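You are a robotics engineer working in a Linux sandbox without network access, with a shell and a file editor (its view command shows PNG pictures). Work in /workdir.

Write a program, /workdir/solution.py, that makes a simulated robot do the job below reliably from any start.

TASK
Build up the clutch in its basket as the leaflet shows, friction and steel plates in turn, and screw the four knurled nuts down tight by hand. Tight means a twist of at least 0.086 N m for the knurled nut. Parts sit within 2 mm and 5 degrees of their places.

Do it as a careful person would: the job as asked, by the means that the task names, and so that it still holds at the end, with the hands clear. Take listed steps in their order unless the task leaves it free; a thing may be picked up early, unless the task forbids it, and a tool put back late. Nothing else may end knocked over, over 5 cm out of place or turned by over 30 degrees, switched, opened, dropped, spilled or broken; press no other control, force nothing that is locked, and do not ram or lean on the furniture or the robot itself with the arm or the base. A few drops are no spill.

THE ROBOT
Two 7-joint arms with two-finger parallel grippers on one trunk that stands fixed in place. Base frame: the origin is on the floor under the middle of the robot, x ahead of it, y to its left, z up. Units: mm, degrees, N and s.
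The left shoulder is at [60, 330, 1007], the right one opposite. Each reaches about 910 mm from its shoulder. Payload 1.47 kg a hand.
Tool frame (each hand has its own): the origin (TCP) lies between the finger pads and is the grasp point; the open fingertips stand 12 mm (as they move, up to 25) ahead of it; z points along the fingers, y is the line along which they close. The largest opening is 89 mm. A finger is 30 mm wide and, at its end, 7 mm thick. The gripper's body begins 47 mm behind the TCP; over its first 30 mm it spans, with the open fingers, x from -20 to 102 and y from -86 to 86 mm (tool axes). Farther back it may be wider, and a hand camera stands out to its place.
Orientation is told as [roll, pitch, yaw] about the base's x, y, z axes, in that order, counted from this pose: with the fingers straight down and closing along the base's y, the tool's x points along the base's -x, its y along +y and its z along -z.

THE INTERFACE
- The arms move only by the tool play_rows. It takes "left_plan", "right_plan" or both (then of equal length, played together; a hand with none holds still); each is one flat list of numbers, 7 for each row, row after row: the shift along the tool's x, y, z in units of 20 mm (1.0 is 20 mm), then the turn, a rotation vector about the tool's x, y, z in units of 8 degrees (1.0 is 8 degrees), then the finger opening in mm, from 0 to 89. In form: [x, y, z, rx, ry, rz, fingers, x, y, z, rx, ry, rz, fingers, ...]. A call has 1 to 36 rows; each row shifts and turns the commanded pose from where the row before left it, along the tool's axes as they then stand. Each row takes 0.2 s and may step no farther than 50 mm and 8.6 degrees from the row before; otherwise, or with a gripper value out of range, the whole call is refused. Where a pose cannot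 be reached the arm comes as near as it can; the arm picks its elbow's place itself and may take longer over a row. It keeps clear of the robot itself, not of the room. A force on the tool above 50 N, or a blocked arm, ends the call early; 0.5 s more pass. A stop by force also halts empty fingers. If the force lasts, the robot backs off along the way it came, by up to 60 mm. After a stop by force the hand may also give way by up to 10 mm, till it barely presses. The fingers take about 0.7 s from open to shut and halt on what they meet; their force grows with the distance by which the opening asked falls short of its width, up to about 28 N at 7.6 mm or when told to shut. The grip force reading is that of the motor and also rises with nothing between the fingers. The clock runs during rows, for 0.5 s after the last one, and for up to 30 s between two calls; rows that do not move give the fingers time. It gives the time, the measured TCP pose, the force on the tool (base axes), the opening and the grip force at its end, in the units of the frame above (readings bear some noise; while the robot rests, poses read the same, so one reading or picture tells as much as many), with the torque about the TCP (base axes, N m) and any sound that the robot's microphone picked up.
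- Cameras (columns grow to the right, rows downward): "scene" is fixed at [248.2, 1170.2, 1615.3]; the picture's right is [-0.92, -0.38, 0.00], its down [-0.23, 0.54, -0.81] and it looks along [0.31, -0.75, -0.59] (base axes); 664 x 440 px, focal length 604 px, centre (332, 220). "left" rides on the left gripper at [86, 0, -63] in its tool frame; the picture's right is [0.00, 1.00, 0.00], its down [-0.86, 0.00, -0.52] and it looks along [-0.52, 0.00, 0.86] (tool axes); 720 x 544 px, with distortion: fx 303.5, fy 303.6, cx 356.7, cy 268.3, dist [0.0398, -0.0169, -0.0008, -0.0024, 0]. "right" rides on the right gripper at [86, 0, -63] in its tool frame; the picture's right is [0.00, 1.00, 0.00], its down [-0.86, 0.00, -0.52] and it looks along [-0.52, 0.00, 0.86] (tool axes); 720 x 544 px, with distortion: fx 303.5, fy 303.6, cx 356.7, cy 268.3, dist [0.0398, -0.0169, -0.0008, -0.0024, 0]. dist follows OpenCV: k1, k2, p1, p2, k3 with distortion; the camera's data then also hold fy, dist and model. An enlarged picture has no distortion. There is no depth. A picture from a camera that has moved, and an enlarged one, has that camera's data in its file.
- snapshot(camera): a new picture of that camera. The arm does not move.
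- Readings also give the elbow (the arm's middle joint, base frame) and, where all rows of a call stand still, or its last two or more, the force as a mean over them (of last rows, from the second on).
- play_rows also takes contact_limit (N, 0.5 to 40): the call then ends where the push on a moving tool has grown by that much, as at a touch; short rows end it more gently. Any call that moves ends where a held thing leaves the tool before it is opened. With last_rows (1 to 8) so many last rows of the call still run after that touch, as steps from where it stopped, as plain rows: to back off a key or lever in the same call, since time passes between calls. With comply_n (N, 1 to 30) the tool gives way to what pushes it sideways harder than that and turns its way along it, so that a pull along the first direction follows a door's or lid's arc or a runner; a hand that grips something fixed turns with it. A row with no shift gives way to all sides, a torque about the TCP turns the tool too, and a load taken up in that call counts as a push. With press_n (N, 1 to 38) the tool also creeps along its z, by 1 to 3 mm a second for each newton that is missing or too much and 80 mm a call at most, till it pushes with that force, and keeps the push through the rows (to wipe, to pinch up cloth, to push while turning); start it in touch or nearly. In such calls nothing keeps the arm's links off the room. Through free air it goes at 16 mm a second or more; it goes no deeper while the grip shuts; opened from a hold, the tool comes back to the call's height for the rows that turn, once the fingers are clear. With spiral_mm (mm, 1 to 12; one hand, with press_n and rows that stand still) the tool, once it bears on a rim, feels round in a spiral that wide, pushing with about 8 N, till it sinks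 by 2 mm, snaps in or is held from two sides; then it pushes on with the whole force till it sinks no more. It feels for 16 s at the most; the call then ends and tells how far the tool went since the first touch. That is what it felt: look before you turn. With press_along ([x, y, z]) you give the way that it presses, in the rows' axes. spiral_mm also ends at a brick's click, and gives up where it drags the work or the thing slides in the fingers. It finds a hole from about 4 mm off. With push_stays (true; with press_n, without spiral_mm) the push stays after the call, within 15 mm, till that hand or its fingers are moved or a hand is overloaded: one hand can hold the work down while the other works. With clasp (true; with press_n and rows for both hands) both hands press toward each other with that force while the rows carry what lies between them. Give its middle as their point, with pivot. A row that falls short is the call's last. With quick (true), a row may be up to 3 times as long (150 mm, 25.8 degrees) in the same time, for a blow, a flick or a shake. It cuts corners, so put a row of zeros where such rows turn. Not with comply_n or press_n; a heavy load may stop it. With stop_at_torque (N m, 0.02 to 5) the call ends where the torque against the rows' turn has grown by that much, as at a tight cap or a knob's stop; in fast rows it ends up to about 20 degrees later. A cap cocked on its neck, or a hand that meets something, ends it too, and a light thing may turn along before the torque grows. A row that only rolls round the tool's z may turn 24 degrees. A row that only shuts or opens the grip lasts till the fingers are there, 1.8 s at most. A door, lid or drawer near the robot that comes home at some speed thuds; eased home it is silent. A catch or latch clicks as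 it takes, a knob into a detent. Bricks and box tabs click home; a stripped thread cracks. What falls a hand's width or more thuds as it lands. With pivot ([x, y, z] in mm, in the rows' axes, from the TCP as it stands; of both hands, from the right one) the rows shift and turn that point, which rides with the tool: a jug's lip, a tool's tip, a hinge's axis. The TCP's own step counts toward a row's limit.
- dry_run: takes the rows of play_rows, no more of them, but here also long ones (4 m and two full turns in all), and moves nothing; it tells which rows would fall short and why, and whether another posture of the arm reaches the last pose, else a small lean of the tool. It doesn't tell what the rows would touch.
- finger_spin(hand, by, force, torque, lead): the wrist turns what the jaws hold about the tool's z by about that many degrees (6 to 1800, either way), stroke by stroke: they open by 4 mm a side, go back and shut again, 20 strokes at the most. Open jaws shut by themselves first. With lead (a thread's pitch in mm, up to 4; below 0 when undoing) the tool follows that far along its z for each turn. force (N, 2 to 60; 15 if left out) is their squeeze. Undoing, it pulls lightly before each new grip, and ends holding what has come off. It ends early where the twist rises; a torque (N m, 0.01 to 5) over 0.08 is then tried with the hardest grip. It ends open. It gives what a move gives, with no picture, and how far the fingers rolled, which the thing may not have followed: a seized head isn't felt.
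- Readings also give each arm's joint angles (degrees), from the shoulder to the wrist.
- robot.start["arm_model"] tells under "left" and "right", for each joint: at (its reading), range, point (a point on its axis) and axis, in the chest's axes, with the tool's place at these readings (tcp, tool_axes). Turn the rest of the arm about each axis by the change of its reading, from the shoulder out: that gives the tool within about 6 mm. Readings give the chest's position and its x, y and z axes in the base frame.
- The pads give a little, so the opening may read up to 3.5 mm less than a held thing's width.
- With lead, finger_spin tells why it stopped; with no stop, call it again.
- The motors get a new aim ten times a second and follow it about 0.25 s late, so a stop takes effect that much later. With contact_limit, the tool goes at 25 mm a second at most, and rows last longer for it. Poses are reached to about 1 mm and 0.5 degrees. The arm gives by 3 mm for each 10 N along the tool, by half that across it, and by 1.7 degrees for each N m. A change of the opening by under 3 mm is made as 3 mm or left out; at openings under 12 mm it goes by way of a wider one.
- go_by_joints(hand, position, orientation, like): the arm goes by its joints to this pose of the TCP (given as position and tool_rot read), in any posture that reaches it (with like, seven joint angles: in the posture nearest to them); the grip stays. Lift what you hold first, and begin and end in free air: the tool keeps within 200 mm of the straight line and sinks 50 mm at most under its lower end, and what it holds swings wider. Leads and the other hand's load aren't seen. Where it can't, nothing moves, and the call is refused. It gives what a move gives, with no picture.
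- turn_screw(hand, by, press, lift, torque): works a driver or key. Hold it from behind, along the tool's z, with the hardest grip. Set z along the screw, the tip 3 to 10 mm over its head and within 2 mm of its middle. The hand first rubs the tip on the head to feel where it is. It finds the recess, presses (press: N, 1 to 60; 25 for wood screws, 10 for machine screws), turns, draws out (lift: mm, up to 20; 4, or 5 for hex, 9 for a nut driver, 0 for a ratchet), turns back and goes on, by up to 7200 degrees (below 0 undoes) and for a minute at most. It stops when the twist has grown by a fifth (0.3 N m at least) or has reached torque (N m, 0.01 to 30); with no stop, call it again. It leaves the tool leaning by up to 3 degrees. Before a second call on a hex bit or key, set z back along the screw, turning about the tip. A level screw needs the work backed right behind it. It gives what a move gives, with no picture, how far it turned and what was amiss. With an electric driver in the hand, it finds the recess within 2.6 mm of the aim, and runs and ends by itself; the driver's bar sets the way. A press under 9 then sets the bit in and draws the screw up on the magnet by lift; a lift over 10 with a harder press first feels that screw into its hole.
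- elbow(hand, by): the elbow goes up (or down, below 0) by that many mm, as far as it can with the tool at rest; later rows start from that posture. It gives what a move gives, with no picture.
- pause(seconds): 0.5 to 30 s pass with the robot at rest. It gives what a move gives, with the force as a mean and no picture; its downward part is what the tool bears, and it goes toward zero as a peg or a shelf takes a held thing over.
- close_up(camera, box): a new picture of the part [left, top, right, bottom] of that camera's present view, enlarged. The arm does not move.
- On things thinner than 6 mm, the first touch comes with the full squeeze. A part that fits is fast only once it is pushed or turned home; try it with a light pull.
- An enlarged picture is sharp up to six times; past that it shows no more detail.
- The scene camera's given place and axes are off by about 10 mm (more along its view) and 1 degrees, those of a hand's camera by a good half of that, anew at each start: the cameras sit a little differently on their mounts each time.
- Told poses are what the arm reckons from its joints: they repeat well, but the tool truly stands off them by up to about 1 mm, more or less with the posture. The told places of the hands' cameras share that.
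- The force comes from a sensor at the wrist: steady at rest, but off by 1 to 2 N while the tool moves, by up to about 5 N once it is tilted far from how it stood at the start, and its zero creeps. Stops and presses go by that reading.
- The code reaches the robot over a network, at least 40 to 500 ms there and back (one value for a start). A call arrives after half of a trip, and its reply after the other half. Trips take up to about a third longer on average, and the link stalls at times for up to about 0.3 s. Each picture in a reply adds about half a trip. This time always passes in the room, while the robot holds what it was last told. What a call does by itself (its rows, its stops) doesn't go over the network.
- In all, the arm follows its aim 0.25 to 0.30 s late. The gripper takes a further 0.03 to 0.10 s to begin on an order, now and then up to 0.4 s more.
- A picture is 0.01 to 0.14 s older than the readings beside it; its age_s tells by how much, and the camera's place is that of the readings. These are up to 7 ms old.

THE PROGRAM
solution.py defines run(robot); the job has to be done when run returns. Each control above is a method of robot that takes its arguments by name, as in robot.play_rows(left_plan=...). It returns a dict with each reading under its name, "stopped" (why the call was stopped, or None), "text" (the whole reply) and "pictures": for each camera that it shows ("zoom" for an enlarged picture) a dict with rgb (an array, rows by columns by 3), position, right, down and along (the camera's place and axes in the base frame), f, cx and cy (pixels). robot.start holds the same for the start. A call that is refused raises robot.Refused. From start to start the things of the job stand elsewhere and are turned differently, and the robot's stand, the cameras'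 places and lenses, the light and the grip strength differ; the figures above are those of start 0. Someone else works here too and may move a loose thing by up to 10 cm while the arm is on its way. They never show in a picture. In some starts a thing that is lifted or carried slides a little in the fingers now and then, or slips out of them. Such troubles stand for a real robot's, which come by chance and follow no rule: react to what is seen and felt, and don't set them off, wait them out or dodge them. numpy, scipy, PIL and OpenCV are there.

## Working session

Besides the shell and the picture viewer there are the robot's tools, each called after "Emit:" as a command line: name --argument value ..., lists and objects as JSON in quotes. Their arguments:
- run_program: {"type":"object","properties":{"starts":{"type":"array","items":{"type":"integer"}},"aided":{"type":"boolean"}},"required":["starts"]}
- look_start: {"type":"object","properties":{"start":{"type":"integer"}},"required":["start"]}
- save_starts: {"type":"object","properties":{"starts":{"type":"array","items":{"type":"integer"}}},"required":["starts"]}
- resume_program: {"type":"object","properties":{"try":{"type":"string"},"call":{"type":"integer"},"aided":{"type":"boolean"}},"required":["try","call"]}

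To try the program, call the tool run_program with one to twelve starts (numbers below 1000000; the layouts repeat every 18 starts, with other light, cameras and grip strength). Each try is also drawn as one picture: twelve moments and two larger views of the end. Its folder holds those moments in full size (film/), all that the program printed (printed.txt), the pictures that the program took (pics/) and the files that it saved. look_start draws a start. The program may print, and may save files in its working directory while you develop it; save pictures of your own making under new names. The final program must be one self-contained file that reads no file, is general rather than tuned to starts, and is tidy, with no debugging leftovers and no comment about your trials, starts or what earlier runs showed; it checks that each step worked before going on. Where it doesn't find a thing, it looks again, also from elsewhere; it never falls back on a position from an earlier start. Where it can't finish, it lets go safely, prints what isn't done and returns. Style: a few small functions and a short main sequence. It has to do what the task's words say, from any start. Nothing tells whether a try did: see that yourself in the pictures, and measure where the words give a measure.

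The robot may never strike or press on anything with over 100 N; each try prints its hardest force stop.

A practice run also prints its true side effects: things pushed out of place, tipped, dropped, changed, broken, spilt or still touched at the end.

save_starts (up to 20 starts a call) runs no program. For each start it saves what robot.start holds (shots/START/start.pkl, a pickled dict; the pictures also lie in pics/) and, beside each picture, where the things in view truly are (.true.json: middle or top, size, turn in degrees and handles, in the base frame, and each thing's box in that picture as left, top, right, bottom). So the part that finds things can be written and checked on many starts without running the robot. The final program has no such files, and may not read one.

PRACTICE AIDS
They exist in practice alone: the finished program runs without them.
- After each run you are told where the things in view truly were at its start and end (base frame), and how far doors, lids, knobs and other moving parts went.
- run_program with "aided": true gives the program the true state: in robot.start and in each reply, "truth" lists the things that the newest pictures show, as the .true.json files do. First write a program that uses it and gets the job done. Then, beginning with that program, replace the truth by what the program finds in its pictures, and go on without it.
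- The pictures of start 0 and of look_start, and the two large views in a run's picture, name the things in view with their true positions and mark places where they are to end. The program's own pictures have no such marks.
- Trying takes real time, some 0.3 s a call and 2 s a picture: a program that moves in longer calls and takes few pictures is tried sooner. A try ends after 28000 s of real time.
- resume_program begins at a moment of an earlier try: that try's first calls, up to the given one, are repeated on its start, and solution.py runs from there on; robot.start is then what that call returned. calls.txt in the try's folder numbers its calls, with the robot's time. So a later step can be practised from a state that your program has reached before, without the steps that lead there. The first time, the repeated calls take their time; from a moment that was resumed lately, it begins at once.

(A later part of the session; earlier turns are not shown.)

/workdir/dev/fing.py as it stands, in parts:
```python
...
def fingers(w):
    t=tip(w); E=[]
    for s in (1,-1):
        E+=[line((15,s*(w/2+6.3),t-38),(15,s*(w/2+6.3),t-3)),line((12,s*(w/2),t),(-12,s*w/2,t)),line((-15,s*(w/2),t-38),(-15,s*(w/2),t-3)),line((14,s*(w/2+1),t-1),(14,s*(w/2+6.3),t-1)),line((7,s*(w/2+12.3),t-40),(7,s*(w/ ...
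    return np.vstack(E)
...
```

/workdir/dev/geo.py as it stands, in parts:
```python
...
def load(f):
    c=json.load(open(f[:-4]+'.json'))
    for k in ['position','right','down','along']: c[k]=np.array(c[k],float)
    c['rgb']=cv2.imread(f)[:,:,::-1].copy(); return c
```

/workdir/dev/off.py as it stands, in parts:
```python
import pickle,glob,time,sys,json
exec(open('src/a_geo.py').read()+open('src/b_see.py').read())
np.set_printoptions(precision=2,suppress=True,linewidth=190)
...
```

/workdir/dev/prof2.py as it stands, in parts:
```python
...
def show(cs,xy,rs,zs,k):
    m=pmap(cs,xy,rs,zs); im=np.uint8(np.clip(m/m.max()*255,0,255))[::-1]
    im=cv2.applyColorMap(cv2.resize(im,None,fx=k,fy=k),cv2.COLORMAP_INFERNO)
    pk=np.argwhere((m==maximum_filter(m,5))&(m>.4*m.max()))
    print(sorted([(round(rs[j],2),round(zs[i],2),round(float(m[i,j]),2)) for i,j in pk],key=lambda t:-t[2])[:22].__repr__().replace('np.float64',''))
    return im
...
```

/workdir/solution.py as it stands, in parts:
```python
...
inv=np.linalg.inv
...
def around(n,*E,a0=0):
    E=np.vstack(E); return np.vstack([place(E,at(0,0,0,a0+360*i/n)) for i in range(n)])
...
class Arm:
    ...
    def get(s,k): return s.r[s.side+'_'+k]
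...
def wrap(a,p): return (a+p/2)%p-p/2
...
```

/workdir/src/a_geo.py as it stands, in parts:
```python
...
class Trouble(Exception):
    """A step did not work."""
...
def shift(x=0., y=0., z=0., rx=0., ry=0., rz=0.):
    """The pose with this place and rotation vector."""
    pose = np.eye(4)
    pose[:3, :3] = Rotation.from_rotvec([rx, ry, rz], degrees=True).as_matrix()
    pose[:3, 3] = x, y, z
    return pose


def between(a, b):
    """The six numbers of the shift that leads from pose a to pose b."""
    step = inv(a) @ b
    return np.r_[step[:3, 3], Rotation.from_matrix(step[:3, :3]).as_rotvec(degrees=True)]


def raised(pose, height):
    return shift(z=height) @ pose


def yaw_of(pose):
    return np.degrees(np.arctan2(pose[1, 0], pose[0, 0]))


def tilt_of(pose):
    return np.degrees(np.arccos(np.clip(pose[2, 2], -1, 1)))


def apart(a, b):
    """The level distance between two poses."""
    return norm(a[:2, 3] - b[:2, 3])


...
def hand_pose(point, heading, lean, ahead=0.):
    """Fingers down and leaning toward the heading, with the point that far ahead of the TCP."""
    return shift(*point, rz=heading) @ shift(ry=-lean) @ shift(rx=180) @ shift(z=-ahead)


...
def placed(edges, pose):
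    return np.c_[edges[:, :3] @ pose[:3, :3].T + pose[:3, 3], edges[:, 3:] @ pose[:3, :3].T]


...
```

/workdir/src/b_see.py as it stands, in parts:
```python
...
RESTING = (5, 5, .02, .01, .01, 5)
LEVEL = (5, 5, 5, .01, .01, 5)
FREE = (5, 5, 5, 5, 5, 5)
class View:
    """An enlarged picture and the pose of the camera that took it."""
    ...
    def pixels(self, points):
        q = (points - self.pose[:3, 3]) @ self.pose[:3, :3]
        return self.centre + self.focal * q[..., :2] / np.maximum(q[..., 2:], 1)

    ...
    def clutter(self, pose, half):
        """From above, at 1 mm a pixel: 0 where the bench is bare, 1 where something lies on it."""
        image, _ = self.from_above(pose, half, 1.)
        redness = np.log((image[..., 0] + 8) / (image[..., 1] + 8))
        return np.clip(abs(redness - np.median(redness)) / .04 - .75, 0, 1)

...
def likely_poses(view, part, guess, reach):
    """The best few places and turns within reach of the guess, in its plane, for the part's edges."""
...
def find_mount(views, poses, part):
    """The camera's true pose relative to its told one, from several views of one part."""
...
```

View /workdir/dev/show.png

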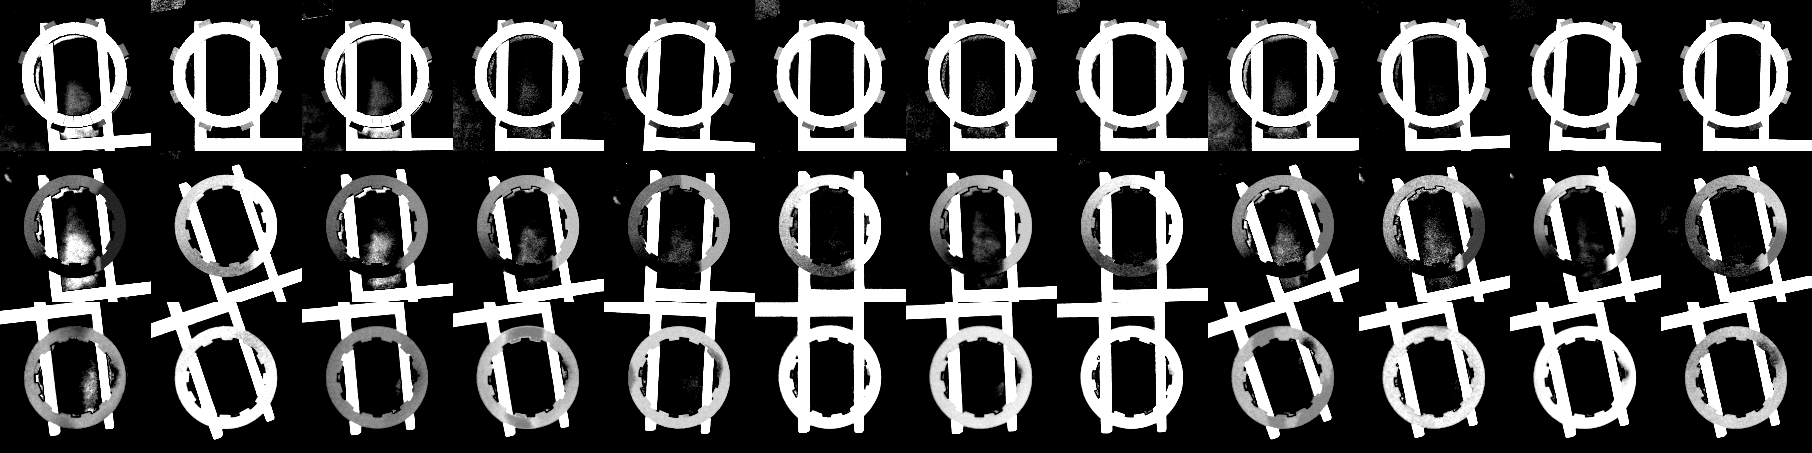

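```bash
cd /workdir; python3 - <<'EOF'
s=open('src/b_see.py').read()
s=s.replace("return np.clip(abs(redness - np.median(redness)) / .04 - .75, 0, 1)","return np.clip((redness - np.median(redness)) / .05 - .7, 0, 1)")
s=s.replace("0 where the bench is bare, 1 where something lies on it.","0 where the bench is bare, 1 where something less green lies on it.")
open('src/b_see.py','w').write(s)
EOF
cat > src/c_arm.py <<'EOF'


# ---------------------------------------------------------------- an arm

CAMERA = shift(86, 0, -63) @ shift(ry=-31.2) @ shift(rz=90)   # in the tool's frame
TIP = 24.3                                                    # the nearly shut fingertips, ahead of the TCP
FINGER = (((0, 0, 0), (15, 6.3, 38)), ((0, 6.3, 7.5), (7, 12.3, 45)))   # pad and backing, from the tip


def finger_gap(tool, opening, points):
    """The least distance between the fingers and the points."""
    q = (points - tool[:3, 3]) @ tool[:3, :3]
    q = np.c_[abs(q[:, 0]), abs(q[:, 1]) - opening / 2, TIP - q[:, 2]]
    return min(norm(np.maximum(0, np.maximum(low - q, q - high)), axis=1).min() for low, high in FINGER)


def lowest_tip(tool):
    return tool[2, 3] + TIP * tool[2, 2] - 15 * abs(tool[2, 0]) - 15 * abs(tool[2, 1])


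def straight(start, end, step=40.):
    """Poses on the way from start to end, one for each row."""
    way = between(start, end)
    rows = int(np.ceil(max(1, norm(way[:3]) / step, norm(way[3:]) / 8)))
    return [start @ shift(*way * i / rows) for i in range(1, rows + 1)]


class Arm:
    def __init__(self, robot, side):
        self.robot, self.side, self.reading = robot, side, robot.start
        self.sign = 1 if side == 'left' else -1
        self.shoulder = np.add(robot.start['chest position'], (60, 330 * self.sign, 0))
        self.aim, self.opening, self.mount = self.pose, 89., np.eye(4)

    def read(self, name):
        return np.array(self.reading[f'{self.side}_{name}'])

    @property
    def pose(self):
        pose = shift(*self.read('position'))
        pose[:3, :3] = Rotation.from_euler('xyz', self.read('tool_rot'), degrees=True).as_matrix() * [-1, 1, -1]
        return pose

    def bearing(self, pose):
        """The heading from the shoulder to a pose."""
        x, y = pose[:2, 3] - self.shoulder[:2]
        return np.degrees(np.arctan2(y, x))

    def reaches(self, tool):
        """Whether the wrist, 247 mm behind the TCP and 76 mm off its axis, can get there."""
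        axis = tool[:3, 2]
        wrist = tool[:3, 3] - 247 * axis - self.shoulder
        aside = wrist - (wrist @ axis) * axis
        return norm(wrist - 76 * aside / norm(aside)) < 643 and abs(yaw_of(tool)) < 115

    def play(self, steps, **options):
        """Run (pose, opening) rows.  Tells whether they were stopped on the way."""
        for first in range(0, len(steps), 36):
            plan, aims = [], [self.aim]
            for pose, self.opening in steps[first:first + 36]:
                row = between(aims[-1], pose)
                row = np.r_[row[:3].round(1), row[3:].round(2)]
                plan += [*(row / [20, 20, 20, 8, 8, 8]).tolist(), float(self.opening)]
                aims.append(aims[-1] @ shift(*row))
            self.reading, self.aim = self.robot.play_rows(**{f'{self.side}_plan': plan}, **options), aims[-1]
            if self.reading['stopped']:
                here = self.pose
                passed = [a @ shift(*between(a, b) * t) for a, b in zip(aims, aims[1:]) for t in np.linspace(0, 1, 11)]
                nearest = min(passed, key=lambda pose: norm(between(pose, here)))
                self.aim = nearest if norm(between(nearest, here)) < 3 else here
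                return True
        return False

    def rows(self, *poses, opening=None, step=40., rest=2):
        way = [self.aim]
        for pose in poses:
            way += straight(way[-1], pose, step)
        return [(pose, self.opening if opening is None else opening) for pose in way[1:] + way[-1:] * rest]

    def go(self, *poses, **how):
        if self.play(self.rows(*poses, **how)):
            raise Trouble(f'the {self.side} arm was stopped on its way')

    def travel(self, pose, floor, **how):
        """Go up to the floor's height if the fingers are lower, across, and then down to the pose."""
        start, end = (raised(p, max(0, floor - lowest_tip(p))) for p in (self.aim, pose))
        self.go(*[p for p, q in ((start, self.aim), (end, pose)) if p[2, 3] > q[2, 3] + .5], pose, **how)

    def settle(self, pose, within=.5):
        """Go to the pose and take out what the arm stands off it."""
        for _ in range(4):
            self.go(pose, rest=3)
            if apart(self.pose, pose) < within:
                return
            self.aim = self.aim @ shift(*.6 * between(self.aim, self.pose))

    def lower(self, depth, limit=4.):
        """Go down gently until something is felt.  Tells how far short of the depth it stopped."""
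        goal = raised(self.aim, -depth)
        self.play(self.rows(goal, step=5.), contact_limit=limit)
        return self.pose[2, 3] - goal[2, 3]

    def jaws(self, opening):
        self.play(self.rows(opening=opening, rest=3))
        return self.read('gripper_width')

    def look(self, point, size):
        """An enlarged picture round the point, size mm high there."""
        camera = self.pose @ CAMERA @ self.mount
        q = (inv(camera) @ np.r_[point[:3], 1])[:3]
        half = min(152 * size / q[2], 270) * np.array([1.32, 1])
        centre = np.clip((357, 268) + 303.5 * q[:2] / q[2], half, (720, 544) - half)
        box = np.r_[centre - half, centre + half].tolist()
        return View(self.robot.close_up(camera=self.side, box=box)['pictures']['zoom'], self.mount)

    def unfold(self):
        """Turn the hand until its camera is on the far side, and stand by."""
        self.go(hand_pose((520, 320 * self.sign, 1050), -95 * self.sign, 0), rest=0)
        self.stand_by()

    def stand_by(self):
        self.travel(hand_pose((520, 370 * self.sign, 1000), 0, 0), 900, rest=0)
EOF
cat > src/d_job.py <<'EOF'


# ---------------------------------------------------------------- finding the parts

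PLATES = (FRICTION, STEEL, FRICTION, STEEL, FRICTION, STEEL, FRICTION)
LOOSE = (HUB, FRICTION, STEEL, PRESSURE, SPRING, NUT, LIFTER)
EYE, CARRY = 235, 112    # heights above the bench: the camera's for a look, and a safe one for a load
STATIONS = (('right', 690, -170), ('left', 690, 430), ('left', 690, 130))


class Work:
    """The arms and what is known of the bench."""

    def __init__(self, robot):
        self.left, self.right = Arm(robot, 'left'), Arm(robot, 'right')
        self.bench = 740.    # a first guess at its height; measured along with the cameras
        self.loose = {}      # for each kind of part, where such parts were last seen
        self.basket = self.hub = None
        self.handover = None   # a vacated place on the rack that both arms reach, and the heading for it
        self.busy = None

    def use(self, arm):
        """Send the other arm out of the way."""
        if self.busy not in (None, arm):
            self.busy.stand_by()
        self.busy = arm
        return arm

    def look_down(self, arm, point, size, heading=0., lean=15., height=EYE, opening=None):
        """A picture from straight above the point."""
        tool = hand_pose((*point[:2], self.bench + height), heading, lean) @ shift(*-CAMERA[:3, 3])
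        self.use(arm).travel(tool, self.bench + CARRY, opening=opening, rest=3)
        return arm.look(point, size)

    def overview(self, station):
        side, x, y = station
        middle = shift(x, y, self.bench)
        return self.look_down(getattr(self, side), middle[:3, 3], 420, height=340, opening=89), middle


def calibrate(work, station, part):
    """Find how the hand's camera sits, from views of one plate.  Tells the plate's height."""
    arm = getattr(work, station[0])
    for _ in range(3):
        view, middle = work.overview(station)
        plates = spot(view, part, raised(middle, part.rest), 200)
        if not plates:
            station = station[0], station[1] - 40, station[2] + 60 * arm.sign
            continue
        plate = min(plates, key=lambda pose: norm(pose[:3, 3] - arm.shoulder))
        views, poses = [], []
        for heading, lean, height, aside in ((0, 15, 200, 0), (-45, 15, 90, 0), (-45, 0, 130, -30), (0, 0, 90, 0),
                                             (45, 0, 130, 30), (45, 18, 90, 0), (0, 18, 90, -30)):
            arm.go(hand_pose(plate[:3, 3] + (0, aside, height), heading, lean), rest=3)
            view = arm.look(plate[:3, 3], 170)
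            for pose in spot(view, part, plate, 30)[:1]:
                views.append(view)
                poses.append(pose)
        if len(views) >= 6:
            mount, plate, score = find_mount(views, poses, part)
            if score > .7:
                arm.mount = mount
                return plate[2, 3]
    raise Trouble(f'the {arm.side} camera could not be set up on a {part.name}')


def survey(work):
    """Look over the whole bench and note where the parts lie."""
    seen = {part: [] for part in (BASKET, *LOOSE)}
    for station in STATIONS:
        view, middle = work.overview(station)
        for part, poses in seen.items():
            for pose in spot(view, part, raised(middle, part.rest), 220, LEVEL if part.period else RESTING, .5):
                if all(apart(pose, other) > 12 for other in poses):
                    poses.append(pose)
    if work.basket is None:
        if not seen[BASKET]:
            return
        work.basket = seen[BASKET][0]
    work.loose = {part: [pose for pose in seen[part] if apart(pose, work.basket) > 50] for part in LOOSE}
    small = work.loose[SPRING] + work.loose[NUT]
    work.loose[LIFTER] = [pose for pose in work.loose[LIFTER] if sum(apart(pose, p) < 70 for p in small) > 3]


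def frame_size(part):
    return 170 if part.period else 60


def find(work, part):
    """A loose part's pose, seen just now from above, with the view and the arm that took it."""
    for _ in range(3):
        places = work.loose.get(part, [])
        places.sort(key=lambda pose: norm(pose[:3, 3] - work.left.shoulder))
        while places:
            guess = places.pop(0)
            near = work.left.reaches(hand_pose(guess[:3, 3], work.left.bearing(guess), 8, TIP))
            arm = work.left if near or guess[1, 3] > 0 else work.right
            view = work.look_down(arm, guess[:3, 3], frame_size(part), opening=part.width + 8)
            poses = spot(view, part, guess, 15, LEVEL if part.period else RESTING)
            if poses:
                return poses[0], view, arm
        survey(work)
    raise Trouble(f'no {part.name} was found')


# ---------------------------------------------------------------- taking and carrying
# A grasp is the tool's pose in the frame of the part that it holds.

def turned_to(heading, part, pose, grasp):
    """The tool's pose for the part at this pose or a like one, headed as nearly as can be that way."""
    turn = wrap(heading - yaw_of(pose @ grasp))
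    return pose @ shift(rz=part.period * round(turn / part.period) if part.period else turn) @ grasp


def wall_grips(part, pose, view, opening):
    """Tool poses that pinch a plate's ring where the bench below is clear, the best first."""
    clutter = cv2.GaussianBlur(view.clutter(pose, 75), (0, 0), 2)
    middle, inner, outer = (45.3, 35, 56) if part is FRICTION else (42.5, 32, 55)
    radii = np.r_[np.linspace(middle - opening / 2 - 6, inner, 4), np.linspace(outer, middle + opening / 2 + 8, 4)]
    prints = np.array([(x, y, 0) for x in radii for y in (-19, -16, -8, 0, 8, 16, 19)])
    grips = []
    for direction in np.arange(22.5, 360, 45) if part is FRICTION else np.arange(0, 360, 3):
        x, y, _ = np.round(prints @ shift(rz=direction)[:3, :3].T).astype(int).T + 75
        for lean in range(8 if part is FRICTION else 2, 17, 2):
            depth = 2.5 + 23 * np.sin(np.radians(lean))
            depth = min(depth, 7.3) - 15 * np.sin(np.radians(lean))
            for heading in (90, -90):
                tool = pose @ shift(rz=direction) @ hand_pose((middle, 0, -depth), heading, lean, TIP)
                grips.append((clutter[y, x].mean() * 100 + lean + abs(tool[1, 3] - 160) / 30, tool))
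    return [tool for _, tool in sorted(grips, key=lambda grip: grip[0])]


def grips(work, arm, part, pose, view, grasp, heading):
    """The tool poses from which the part may be taken, the best first, and the opening for them."""
    if part in PLATES:
        return wall_grips(part, pose, view, 23), 23
    if arm is work.right:
        return [hand_pose(pose[:3, 3] + (0, 0, 13), 0, lean, TIP) for lean in (8, 12, 16)], 40
    opening = {HUB: 75, PRESSURE: 40}.get(part, part.width + 9)
    return [turned_to(arm.bearing(pose) if part.period else heading, part, pose, grasp)], opening


def take(work, part, grasp=None, heading=0.):
    """Bring a part of this kind into the left hand, by way of the right one if need be.  Tells the grasp."""
    pose, view, arm = find(work, part)
    tools, opening = grips(work, arm, part, pose, view, grasp, heading)
    tool = next((tool for tool in tools if arm.reaches(tool)), None)
    if tool is None:
        raise Trouble(f'the {part.name} lies out of reach')
    clear = STUD_TOP - 30 if part is HUB else 22
    arm.travel(raised(tool, clear), work.bench + CARRY, opening=opening, rest=1)
    if not part.period:
        arm.settle(raised(tool, clear), .8)
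    if arm.lower(clear) > 3:
        raise Trouble(f'the fingers met something above the {part.name}')
    if abs(arm.jaws(0) - part.width) > 4:
        raise Trouble(f'the fingers did not close on the {part.name}')
    held = inv(pose) @ arm.pose
    arm.go(raised(arm.aim, 20), step=8., rest=0)
    arm.go(raised(arm.aim, work.bench + CARRY - 20 - pose[2, 3]), step=25., rest=0)
    if arm is work.right:
        hand_over(work, part, held)
        return take(work, part, grasp, heading)
    if part is STEEL and work.handover is None:
        work.handover = shift(*pose[:3, 3]), yaw_of(tool)
    return held


def in_hand(arm, part, grasp):
    """The grasp as the camera sees it now."""
    guess = arm.pose @ inv(grasp)
    if abs(arm.read('gripper_width') - part.width) < 4:
        view = arm.look(guess @ part.middle, 150 if part.period else 50)
        spread = FREE if part.period else (.1, 2, 3, .5, 1, .01)
        starts = [guess] + (likely_poses(view, part, guess, 12)[:2] if part.period else [])
        pose, score = max((fit(view, part, start, spread) for start in starts), key=lambda result: result[1])
        if score > .35:
            return inv(pose) @ arm.pose
    raise Trouble(f'the {part.name} is no longer held as it was taken')


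def carry(work, arm, part, grasp, goal, height):
    """Hold the part that high over its goal, wherever it now sits in the fingers.  Tells the grasp."""
    arm.travel(raised(goal @ grasp, work.bench + CARRY - goal[2, 3]), 0, step=30.)
    grasp = in_hand(arm, part, grasp)
    arm.settle(raised(goal @ grasp, height), .8 if part in PLATES else .5)
    return grasp


def hand_over(work, part, grasp):
    """Lay what the right hand holds on the vacated place of the rack, for the left hand."""
    if work.handover is None:
        raise Trouble(f'there is no place to hand the {part.name} over')
    arm, (place, heading) = work.right, work.handover
    goal = place @ shift(rz=wrap(heading - yaw_of(grasp)))
    carry(work, arm, part, grasp, goal, 10)
    arm.lower(13, 3)
    let_go(arm, part.width + 8)
    work.loose[part].append(goal)


def let_go(arm, opening):
    """Open the fingers and draw them up, with a feel for anything that comes along."""
    arm.jaws(opening)
    if arm.play(arm.rows(raised(arm.aim, 12), step=4., rest=0), contact_limit=8):
        raise Trouble('the fingers caught on something')


# ---------------------------------------------------------------- building up the clutch

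def stud_tops(work):
    """Crosswise, a far one first."""
    tops = [work.hub @ shift(rz=angle) @ shift(25, 0, STUD_TOP) for angle in (45, 135, 225, 315)]
    far = int(np.argmax([norm(top[:3, 3] - work.left.shoulder) for top in tops]))
    return [shift(*tops[(far + k) % 4][:3, 3]) for k in (0, 2, 1, 3)]


def look_in(work, part, guess, spread, heading=None):
    """The part's pose in the clutch, from above; None if it is not there."""
    heading = work.left.bearing(guess) if heading is None else heading
    view = work.look_down(work.left, (guess @ part.middle)[:3], frame_size(part) - 20, heading)
    poses = spot(view, part, guess, 5, spread, .35)
    return poses[0] if poses else None


def check_seated(work, part, seat, play):
    pose = look_in(work, part, seat, FREE if part.period else LEVEL)
    if pose is None:
        raise Trouble(f'the {part.name} is not in the clutch')
    if abs(pose[2, 3] - seat[2, 3]) > play or apart(pose, seat) > 3 or tilt_of(pose) > 2.5:
        raise Trouble(f'the {part.name} is not seated')
    return pose


def fit_hub(work):
    arm = work.left
    work.basket = look_in(work, BASKET, work.basket, LEVEL, -45)
    grasp = take(work, HUB, hand_pose((0, 0, 46), 45, 12, 7))
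    goal = turned_to(arm.bearing(work.basket), HUB, work.basket, grasp) @ inv(grasp)
    carry(work, arm, HUB, grasp, goal, RIM + 5)
    arm.lower(RIM + 8, 6)
    let_go(arm, 66)
    hub = check_seated(work, HUB, work.basket, 2.5)
    work.hub = shift(*hub[:3, 3], rz=yaw_of(hub))


def fit_plate(work, part, height):
    """Hold a plate by its ring just over the basket, in line with the slots or splines, and let it sink in."""
    arm = work.left
    seat = shift(*work.hub[:3, 3], rz=yaw_of(work.basket if part is FRICTION else work.hub))
    grasp = take(work, part)
    studs = placed(around(4, line((25, 0, 21), (25, 0, STUD_TOP), 30), start=45), work.hub)[:, :3]

    def merit(goal):
        tool = raised(goal, RIM + 5) @ grasp
        return arm.reaches(tool), min(finger_gap(tool, 20, studs), 4.5), -apart(tool, shift(*arm.shoulder))

    goal = max((seat @ shift(rz=turn) for turn in np.arange(0, 360, part.period)), key=merit)
    grasp = carry(work, arm, part, grasp, goal, STUD_TOP + 10)
    arm.lower(lowest_tip(arm.aim) - work.basket[2, 3] - RIM - 1.5)
    let_go(arm, arm.read('gripper_width') + 5)
    check_seated(work, part, raised(seat, height), 2)


def fit_lifter(work):
    arm, seat = work.left, raised(work.hub, 6)
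    heading = yaw_of(turned_to(arm.bearing(seat), HUB, seat, hand_pose((0, 0, 0), 45, 0)))
    grasp = take(work, LIFTER, hand_pose((0, 0, 20), 0, 8, TIP) @ shift(-10.5), heading)
    goal = turned_to(heading, LIFTER, seat, grasp) @ inv(grasp)
    carry(work, arm, LIFTER, grasp, goal, 22)
    arm.lower(24)
    let_go(arm, 21)
    check_seated(work, LIFTER, seat, 7)


def fit_pressure_plate(work):
    arm, seat = work.left, raised(work.hub, 21.5)
    grasp = take(work, PRESSURE, hand_pose((0, 0, 13), 45, 8, TIP) @ shift(-11))
    goal = turned_to(arm.bearing(seat), PRESSURE, seat, grasp) @ inv(grasp)
    carry(work, arm, PRESSURE, grasp, goal, STUD_TOP - 21.5 + 5)
    arm.lower(STUD_TOP - 21.5 + 7)
    let_go(arm, 29)
    check_seated(work, PRESSURE, seat, 2)


def find_stud(work, top, heading):
    pose = look_in(work, STUD, top, RESTING, heading)
    if pose is None:
        raise Trouble('a stud is not where it should be')
    return shift(*pose[:3, 3])


def fit_spring(work, top):
    arm, heading = work.left, work.left.bearing(top)
    top = find_stud(work, top, heading)
    seat = raised(top, 26.5 - STUD_TOP)
    grasp = take(work, SPRING, hand_pose((0, 0, 15), 0, 16, TIP), heading)
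    goal = turned_to(heading, SPRING, seat, grasp) @ inv(grasp)
    carry(work, arm, SPRING, grasp, goal, STUD_TOP - 26.5 + 5)
    arm.lower(lowest_tip(arm.aim) - work.hub[2, 3] - KNOB - 2.5, 3)
    let_go(arm, 21)
    check_seated(work, SPRING, seat, 7)


# ---------------------------------------------------------------- the nuts

PITCH = 1.     # mm a turn
TIGHT = .1     # N m, with a margin over what is asked


def stroke_for(arm, top):
    """The lean and the headings, clockwise, through which the hand can turn a nut on this stud."""
    for lean in range(4, 25, 2):
        for sweep in (119, 102, 85):
            headings = arm.bearing(top) + np.arange(sweep / 2, -sweep / 2 - 1, -8.5)
            if all(arm.reaches(hand_pose(top[:3, 3], heading, lean, TIP)) for heading in headings):
                return lean, headings
    raise Trouble('a stud is out of reach')


def turn_nut(arm, point, lean, headings, held=False):
    """One stroke about the upright axis through the point between the fingertips.  Tells where it then is."""
    sink = np.outer(headings - headings[0], (0, 0, PITCH / 360))
    turn = [hand_pose(point + down, heading, lean, TIP) for heading, down in zip(headings, sink)]
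    back = [] if held else [(arm.aim, 22)] * 2 + [(pose, 22) for pose in turn[-2::-1]] + [(turn[0], 0)] * 3
    if arm.play(back + [(pose, 0) for pose in turn[1:] + turn[-1:] * 2]):
        raise Trouble('the hand was stopped while turning a nut')
    return point + sink[-1]


def twist_held(arm, point):
    """Open the fingers, and tell by how much the torque about the nut's axis falls."""
    def torque():
        return (arm.read('moment') + np.cross(arm.read('position') - point, arm.read('force')) / 1000)[2]

    before = torque()
    arm.jaws(22)
    return before - torque()


def tighten(arm, point, lean, headings, strokes):
    """Turn until two strokes end against the twist of a tight nut."""
    firm = 0
    for _ in range(strokes):
        point = turn_nut(arm, point, lean, headings)
        firm += twist_held(arm, point) > TIGHT
        if firm == 2:
            return let_go(arm, 22)
    raise Trouble('a nut does not come tight')


def fit_nut(work, top):
    arm = work.left
    lean, headings = stroke_for(arm, top)
    top = find_stud(work, top, headings[len(headings) // 2])
    grasp = take(work, NUT, hand_pose((0, 0, 6.5), 0, lean, TIP), headings[0])
    goal = turned_to(headings[0], NUT, top, grasp) @ inv(grasp)
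    carry(work, arm, NUT, grasp, goal, 4)
    arm.lower(9, 3)
    point = turn_nut(arm, (arm.aim @ shift(z=TIP))[:3, 3], lean, headings, held=True)
    point[:2] = top[:2, 3]
    sweep = headings[0] - headings[-1]
    for _ in range(int(3.5 * 360 / sweep)):
        point = turn_nut(arm, point, lean, headings)
    tighten(arm, point, lean, headings, int(3 * 360 / sweep))


def retighten(work, top):
    arm = work.left
    lean, headings = stroke_for(arm, top)
    nut = look_in(work, NUT, raised(top, -7.5), RESTING)
    if nut is None:
        raise Trouble('a nut is not on its stud')
    point = nut[:3, 3] + (0, 0, 6.5)
    arm.travel(hand_pose(point + (0, 0, 18), headings[-1], lean, TIP), work.bench + CARRY, opening=22)
    arm.lower(18)
    tighten(arm, point, lean, headings, 6)


# ---------------------------------------------------------------- the job

def prepare(work):
    work.right.unfold()
    work.left.unfold()
    work.bench = calibrate(work, STATIONS[1], FRICTION) - RAILS
    calibrate(work, STATIONS[0], STEEL)
    survey(work)


def steps(work):
    """The leaflet's steps in their order, each with its name."""
    yield 'finding the parts', prepare, ()
    yield 'the hub', fit_hub, ()
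    height = 3.4
    for number, part in enumerate(PLATES, 1):
        yield f'plate {number} ({part.name})', fit_plate, (part, height)
        height += part.edges[:, 2].max()
    yield 'the lifter', fit_lifter, ()
    yield 'the pressure plate', fit_pressure_plate, ()
    for name, step in (('spring', fit_spring), ('nut', fit_nut), ('final tightening', retighten)):
        for number, top in enumerate(stud_tops(work), 1):
            yield f'{name} {number}', step, (top,)


def run(robot):
    work = Work(robot)
    for name, step, arguments in steps(work):
        try:
            step(work, *arguments)
        except Trouble as trouble:
            print(f'Not done: {name} and all after it, because {trouble}.')
            break
    work.left.stand_by()
EOF
cat > dev/debug.py <<'EOF'


# ======================= development instrumentation =======================
import pickle, time, traceback, base64
np.set_printoptions(precision=2, suppress=True, linewidth=200)
LOG = open('log.txt', 'w'); STATE = dict(n=0, clock=0, calls=0, t0=time.time(), robot=None, work=None)
def log(*a): print(f"[{STATE['calls']:4d} {STATE['clock']:6.1f}]", *a, file=LOG, flush=True)
def v6(M):
    return np.r_[M[:3, 3], yaw_of(M), tilt_of(M) if M[2, 2] > 0 else 180 - tilt_of(M)]
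class Spy:
    def __init__(s, r): s._r = r; s.start = r.start; s.Refused = r.Refused
    def __getattr__(s, k):
        f = getattr(s._r, k)
        def g(**kw):
            r = f(**kw); STATE['calls'] += 1; STATE['clock'] = r.get('clock', STATE['clock'])
            if r.get('stopped'): log('   STOP', str(r['stopped'])[:150])
            t = r.get('text', '')
            for line in t.split('\n'):
                if any(w in line.lower() for w in ('sound', 'heard', 'short', 'thud', 'click', 'crack')): log('   TEXT', line[:200])
            return r
        return g
_look = Arm.look
def look(s, point, size):
    v = _look(s, point, size); STATE['n'] += 1; v.n = STATE['n']
    cv2.imwrite(f'v{v.n:03d}.jpg', v.rgb[:, :, ::-1], [cv2.IMWRITE_JPEG_QUALITY, 95])
    pickle.dump(dict(told=v.told, pose=v.pose, focal=v.focal, centre=v.centre, tool=s.pose, width=s.read('gripper_width')), open(f'v{v.n:03d}.pkl', 'wb'))
    STATE['view'] = v
    return v
Arm.look = look
def draw(v, part, poses):
    im = v.rgb[:, :, ::-1].copy()
    for p in poses:
        for u in v.pixels(placed(part.edges, p)[:, :3]): cv2.circle(im, tuple(np.clip(u * 16, -1e5, 1e5).astype(int).tolist()), 12, (0, 0, 255), -1, cv2.LINE_AA, 4)
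    cv2.imwrite(f'd{v.n:03d}.jpg', im)
_fit = fit
def fit(view, part, guess, spread):
    p, s = _fit(view, part, guess, spread); STATE.setdefault('scores', []).append(round(float(s), 2)); return p, s
_spot = spot
def spot(view, part, guess, reach, *a, **k):
    STATE['scores'] = []; r = _spot(view, part, guess, reach, *a, **k)
    if reach < 100: draw(view, part, r); log(f'  spot v{view.n}', part.name, [v6(p) for p in r[:2]], 'off', between(guess, r[0])[:3] if r else '', sorted(STATE['scores'])[::-1][:3])
    else: log(f'  spot v{view.n}', part.name, [p[:3, 3].round().astype(int).tolist() for p in r])
    return r
TRUE = {'hub': 'clutch hub', 'lifter': 'clutch lifter', 'spring': 'clutch spring', 'nut': 'knurled nut'}
def truth(arm, part, pose):
    if 'truth' not in STATE['robot'].start or not TRUTH: return ''
    t = [t for t in STATE['robot'].snapshot(camera=arm.side).get('truth', []) if t['name'] == TRUE.get(part.name, part.name)]
    if not t: return 'truth none'
    t = min(t, key=lambda t: norm(np.array(t['centre']) - pose[:3, 3]))
    return f"truth {t['centre']} yaw {t['yaw']} tilt {t['tilt']}"
_in_hand = in_hand
def in_hand(arm, part, grasp):
    STATE['scores'] = []
    try:
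        g = _in_hand(arm, part, grasp)
    except Trouble:
        log('  in_hand FAILED', STATE['n'], STATE['scores'], 'w', arm.read('gripper_width'), truth(arm, part, arm.pose)); raise
    p = arm.pose @ inv(g); q = arm.pose @ inv(grasp); draw(STATE['view'], part, [p])
    d = np.r_[(inv(arm.pose) @ p)[:3, 3] - (inv(arm.pose) @ q)[:3, 3], tilt_of(inv(q) @ p), wrap(yaw_of(inv(q) @ p), part.period) if part.period else 0]
    log(f"  in_hand v{STATE['n']}", part.name, v6(p), 'moved(tool)', d, STATE['scores'], 'w', arm.read('gripper_width'), truth(arm, part, p))
    return g
def wrap_method(name):
    f = getattr(Arm, name)
    def g(s, *a, **k):
        r = f(s, *a, **k)
        log('  ', s.side[0], name, [round(float(x), 1) for x in a if np.ndim(x) == 0], '->', None if r is None else np.round(r, 1), v6(s.pose), 'err', s.pose[:3, 3] - s.aim[:3, 3], 'F', s.read('force'), 'w', s.read('gripper_width'), s.read('grip_force'))
        return r
    setattr(Arm, name, g)
for _n in ('lower', 'jaws', 'settle'): wrap_method(_n)
def wrap_function(name, show):
    f = globals()[name]
    def g(*a, **k):
        r = f(*a, **k); log('  ', name, *show(r, *a)); return r
    globals()[name] = g
wrap_function('find_mount', lambda r, *a: (between(np.eye(4), r[0]), v6(r[1]), round(r[2], 2)))
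wrap_function('twist_held', lambda r, *a: (round(r, 3),))
wrap_function('turn_nut', lambda r, arm, *a: (r, 'F', arm.read('force'), 'M', arm.read('moment'), 'w', arm.read('gripper_width'), 'err', arm.pose[:3, 3] - arm.aim[:3, 3]))
wrap_function('stroke_for', lambda r, *a: (r[0], r[1][[0, -1]]))
_steps = steps
def steps(work):
    STATE['work'] = work; skip = RESUME is not None
    if skip:
        d = pickle.loads(base64.b64decode(RESUME))
        for k, v in d['work'].items(): setattr(work, k, v)
        work.loose = {p: d['loose'].get(p.name, []) for p in LOOSE}
        for a in (work.left, work.right):
            for k, v in d[a.side].items(): setattr(a, k, v)
        work.busy = getattr(work, d['busy'])
    for item in _steps(work):
        if skip and item[0] != d['name']: continue
        skip = False
        if item[0] == STOP: print('stopped before', STOP); return
        log('==', item[0], f"real {time.time() - STATE['t0']:.0f}")
        if work.busy:
            pickle.dump(dict(name=item[0], calls=STATE['calls'], work={k: v for k, v in vars(work).items() if k not in ('left', 'right', 'loose', 'busy')}, loose={p.name: v for p, v in work.loose.items()}, busy=work.busy.side,
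                         **{a.side: dict(aim=a.aim, opening=a.opening, mount=a.mount) for a in (work.left, work.right)}), open('state_' + item[0].split(' (')[0].replace(' ', '_') + '.pkl', 'wb'))
        yield item
_Trouble_init = Trouble.__init__
def _ti(s, *a): _Trouble_init(s, *a); log('!! TROUBLE', *a)
Trouble.__init__ = _ti
_run = run
def run(robot):
    STATE['robot'] = robot = Spy(robot)
    try: _run(robot)
    except Exception: log(traceback.format_exc()); print(traceback.format_exc()[-400:])
    log('end', f"real {time.time() - STATE['t0']:.0f}")
EOF
cat > dev/build.py <<'EOF'
import sys,base64,argparse,pickle
p=argparse.ArgumentParser(); p.add_argument('--stop'); p.add_argument('--resume'); p.add_argument('--truth',action='store_true'); p.add_argument('--clean',action='store_true'); p.add_argument('--extra'); a=p.parse_args()
s=''.join(open(f'/workdir/src/{n}.py').read() for n in ('a_geo','b_see','c_arm','d_job'))
if not a.clean:
    r=base64.b64encode(open(a.resume,'rb').read()) if a.resume else None
    if r: print('resume at call',pickle.load(open(a.resume,'rb'))['calls'])
    s+=f'\n\nSTOP={a.stop!r}; TRUTH={a.truth}; RESUME={r!r}\n'+open('/workdir/dev/debug.py').read()
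    if a.extra: s+=open(a.extra).read()
compile(s,'solution.py','exec'); open('/workdir/solution.py','w').write(s)
EOF
python3 dev/build.py --stop "plate 5 (friction plate)" --truth; python3 - <<'EOF'
exec(''.join(open(f'/workdir/src/{n}.py').read() for n in ('a_geo','b_see','c_arm','d_job')))
print(CAMERA.round(2))
EOF
```

```text
[[  0.    -0.86  -0.52  86.  ]
 [  1.     0.     0.     0.  ]
 [  0.    -0.52   0.86 -63.  ]
 [  0.     0.     0.     1.  ]]
```

Emit:
run_program --starts '[1,2,3,4]' --aided true

```text
start 1: the program ran to its end; ended at 178 s after 97 calls; force stops 0; side effects: none; picture: runs/023_start1/film.png
truly, at the start (base frame, mm): clutch hub middle [610.0, 224.0, 769.0], turned -74.0 degrees; friction plate middle [618.0, 362.0, 751.0], turned -68.0 degrees; steel plate middle [684.0, -59.0, 750.0], turned -102.0 degrees; friction plate middle [618.0, 502.0, 751.0], turned -68.0 degrees; steel plate middle [639.0, -192.0, 750.0], turned -88.0 degrees; friction plate middle [762.0, 362.0, 751.0], turned -68.0 degrees; steel plate middle [820.0, -105.0, 750.0], turned -74.0 degrees; friction plate middle [762.0, 502.0, 751.0], turned -68.0 degrees; pressure plate middle [776.0, -238.0, 760.0], turned -99.0 degrees; clutch lifter middle [638.0, 80.0, 755.0], turned -85.0 degrees; clutch spring middle [642.0, 40.0, 770.0], turned -85.0 degrees; clutch spring middle [678.0, 124.0, 770.0], turned -85.0 degrees; clutch spring middle [682.0, 84.0, 770.0], turned -85.0 degrees; clutch spring middle [686.0, 45.0, 770.0], turned -85.0 degrees; knurled nut middle [590.0, 116.0, 765.0], turned -175.0 degrees; knurled nut middle [594.0, 76.0, 765.0], turned -175.0 degrees
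truly, at the end (base frame, mm): clutch hub middle [785.0, 160.0, 805.0], turned -90.0 degrees; friction plate middle [785.0, 160.0, 782.0], turned -135.0 degrees; steel plate middle [785.0, 160.0, 784.0], turned -1.0 degrees; friction plate middle [618.0, 502.0, 751.0], turned -68.0 degrees; steel plate middle [639.0, -192.0, 750.0], turned -88.0 degrees; friction plate middle [762.0, 362.0, 751.0], turned -68.0 degrees; steel plate middle [820.0, -105.0, 750.0], turned -74.0 degrees; friction plate middle [762.0, 502.0, 751.0], turned -68.0 degrees; pressure plate middle [776.0, -238.0, 760.0], turned -99.0 degrees; clutch lifter middle [638.0, 80.0, 755.0], turned -85.0 degrees; clutch spring middle [642.0, 40.0, 770.0], turned -85.0 degrees; clutch spring middle [678.0, 124.0, 770.0], turned -85.0 degrees; clutch spring middle [682.0, 84.0, 770.0], turned -85.0 degrees; clutch spring middle [686.0, 45.0, 770.0], turned -85.0 degrees; knurled nut middle [590.0, 116.0, 765.0], turned -175.0 degrees; knurled nut middle [594.0, 76.0, 765.0], turned -175.0 degrees
Not done: plate 2 (steel plate) and all after it, because the steel plate is not seated.

start 2: the program ran to its end; ended at 146 s after 79 calls; force stops 0; side effects: none; picture: runs/023_start2/film.png
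truly, at the start (base frame, mm): clutch hub middle [608.0, 218.0, 769.0], turned -72.0 degrees; friction plate middle [618.0, 362.0, 751.0], turned -68.0 degrees; steel plate middle [644.0, -65.0, 750.0], turned -88.0 degrees; friction plate middle [618.0, 502.0, 751.0], turned -68.0 degrees; steel plate middle [632.0, -205.0, 750.0], turned -74.0 degrees; friction plate middle [762.0, 362.0, 751.0], turned -68.0 degrees; steel plate middle [788.0, -78.0, 750.0], turned -60.0 degrees; friction plate middle [762.0, 502.0, 751.0], turned -68.0 degrees; pressure plate middle [775.0, -218.0, 760.0], turned -85.0 degrees; clutch lifter middle [607.0, 71.0, 755.0], turned -90.0 degrees; clutch spring middle [607.0, 31.0, 770.0], turned -90.0 degrees; clutch spring middle [651.0, 111.0, 770.0], turned -90.0 degrees; clutch spring middle [651.0, 71.0, 770.0], turned -90.0 degrees; clutch spring middle [651.0, 31.0, 770.0], turned -90.0 degrees; knurled nut middle [563.0, 111.0, 765.0], turned -180.0 degrees; knurled nut middle [563.0, 71.0, 765.0], turned -180.0 degrees
truly, at the end (base frame, mm): clutch hub middle [785.0, 159.0, 805.0], turned -90.0 degrees; friction plate middle [775.0, 160.0, 808.0], turned -134.0 degrees; steel plate middle [644.0, -65.0, 750.0], turned -88.0 degrees; friction plate middle [618.0, 502.0, 751.0], turned -68.0 degrees; steel plate middle [632.0, -205.0, 750.0], turned -74.0 degrees; friction plate middle [762.0, 362.0, 751.0], turned -68.0 degrees; friction plate middle [762.0, 502.0, 751.0], turned -68.0 degrees; clutch lifter middle [607.0, 71.0, 755.0], turned -90.0 degrees; clutch spring middle [607.0, 31.0, 770.0], turned -90.0 degrees; clutch spring middle [651.0, 111.0, 770.0], turned -90.0 degrees; clutch spring middle [651.0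, 71.0, 770.0], turned -90.0 degrees; clutch spring middle [651.0, 31.0, 770.0], turned -90.0 degrees; knurled nut middle [563.0, 111.0, 765.0], turned -180.0 degrees; knurled nut middle [563.0, 71.0, 765.0], turned -180.0 degrees; knurled nut middle [563.0, 31.0, 765.0], turned -180.0 degrees; knurled nut middle [607.0, 111.0, 765.0], turned -180.0 degrees
Not done: plate 1 (friction plate) and all after it, because the friction plate is not in the clutch.

start 3: the program ran to its end; ended at 155 s after 98 calls; force stops 0; side effects: none; picture: runs/023_start3/film.png
truly, at the start (base frame, mm): clutch hub middle [604.0, 207.0, 769.0], turned -68.0 degrees; friction plate middle [612.0, 371.0, 751.0], turned -66.0 degrees; steel plate middle [656.0, -76.0, 750.0], turned -92.0 degrees; friction plate middle [609.0, 511.0, 751.0], turned -66.0 degrees; steel plate middle [634.0, -215.0, 750.0], turned -78.0 degrees; friction plate middle [756.0, 374.0, 751.0], turned -66.0 degrees; steel plate middle [798.0, -99.0, 750.0], turned -64.0 degrees; friction plate middle [753.0, 514.0, 751.0], turned -66.0 degrees; pressure plate middle [776.0, -237.0, 760.0], turned -89.0 degrees; clutch lifter middle [652.0, 65.0, 755.0], turned -87.0 degrees; clutch spring middle [654.0, 25.0, 770.0], turned -87.0 degrees; clutch spring middle [694.0, 107.0, 770.0], turned -87.0 degrees; clutch spring middle [696.0, 67.0, 770.0], turned -87.0 degrees; clutch spring middle [698.0, 27.0, 770.0], turned -87.0 degrees; knurled nut middle [606.0, 103.0, 765.0], turned -177.0 degrees; knurled nut middle [608.0, 63.0, 765.0], turned -177.0 degrees
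truly, at the end (base frame, mm): clutch hub middle [785.0, 160.0, 805.0], turned -90.0 degrees; friction plate middle [785.0, 160.0, 782.0], turned -135.0 degrees; steel plate middle [785.0, 160.0, 792.0], turned 1.0 degrees; friction plate middle [609.0, 511.0, 751.0], turned -66.0 degrees; steel plate middle [634.0, -215.0, 750.0], turned -78.0 degrees; friction plate middle [756.0, 374.0, 751.0], turned -66.0 degrees; steel plate middle [798.0, -99.0, 750.0], turned -64.0 degrees; friction plate middle [753.0, 514.0, 751.0], turned -66.0 degrees; pressure plate middle [776.0, -237.0, 760.0], turned -89.0 degrees; clutch lifter middle [652.0, 65.0, 755.0], turned -87.0 degrees; clutch spring middle [654.0, 25.0, 770.0], turned -87.0 degrees; clutch spring middle [694.0, 107.0, 770.0], turned -87.0 degrees; clutch spring middle [696.0, 67.0, 770.0], turned -87.0 degrees; clutch spring middle [698.0, 27.0, 770.0], turned -87.0 degrees; knurled nut middle [606.0, 103.0, 765.0], turned -177.0 degrees; knurled nut middle [608.0, 63.0, 765.0], turned -177.0 degrees
Not done: plate 2 (steel plate) and all after it, because the steel plate is not seated.

start 4: the program ran to its end; ended at 190 s after 97 calls; force stops 0; side effects: none; picture: runs/023_start4/film.png
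truly, at the start (base frame, mm): clutch hub middle [619.0, 212.0, 769.0], turned -75.0 degrees; friction plate middle [667.0, 366.0, 751.0], turned -64.0 degrees; steel plate middle [590.0, -80.0, 750.0], turned -80.0 degrees; friction plate middle [659.0, 505.0, 751.0], turned -64.0 degrees; steel plate middle [597.0, -219.0, 750.0], turned -66.0 degrees; friction plate middle [811.0, 374.0, 751.0], turned -64.0 degrees; steel plate middle [734.0, -73.0, 750.0], turned -52.0 degrees; friction plate middle [803.0, 514.0, 751.0], turned -64.0 degrees; pressure plate middle [741.0, -212.0, 760.0], turned -77.0 degrees; clutch lifter middle [599.0, 77.0, 755.0], turned -88.0 degrees; clutch spring middle [600.0, 37.0, 770.0], turned -88.0 degrees; clutch spring middle [642.0, 118.0, 770.0], turned -88.0 degrees; clutch spring middle [643.0, 78.0, 770.0], turned -88.0 degrees; clutch spring middle [644.0, 38.0, 770.0], turned -88.0 degrees; knurled nut middle [554.0, 115.0, 765.0], turned -178.0 degrees; knurled nut middle [555.0, 75.0, 765.0], turned -178.0 degrees
truly, at the end (base frame, mm): clutch hub middle [785.0, 159.0, 805.0], turned -90.0 degrees; friction plate middle [785.0, 160.0, 782.0], turned -135.0 degrees; steel plate middle [785.0, 160.0, 784.0], turned -1.0 degrees; friction plate middle [659.0, 505.0, 751.0], turned -64.0 degrees; steel plate middle [597.0, -219.0, 750.0], turned -66.0 degrees; friction plate middle [811.0, 374.0, 751.0], turned -64.0 degrees; steel plate middle [734.0, -73.0, 750.0], turned -52.0 degrees; friction plate middle [803.0, 514.0, 751.0], turned -64.0 degrees; pressure plate middle [741.0, -212.0, 760.0], turned -77.0 degrees; clutch lifter middle [599.0, 77.0, 755.0], turned -88.0 degrees; clutch spring middle [600.0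, 37.0, 770.0], turned -88.0 degrees; clutch spring middle [642.0, 118.0, 770.0], turned -88.0 degrees; clutch spring middle [643.0, 78.0, 770.0], turned -88.0 degrees; clutch spring middle [644.0, 38.0, 770.0], turned -88.0 degrees; knurled nut middle [554.0, 115.0, 765.0], turned -178.0 degrees; knurled nut middle [555.0, 75.0, 765.0], turned -178.0 degrees
Not done: plate 2 (steel plate) and all after it, because the steel plate is not seated.
```

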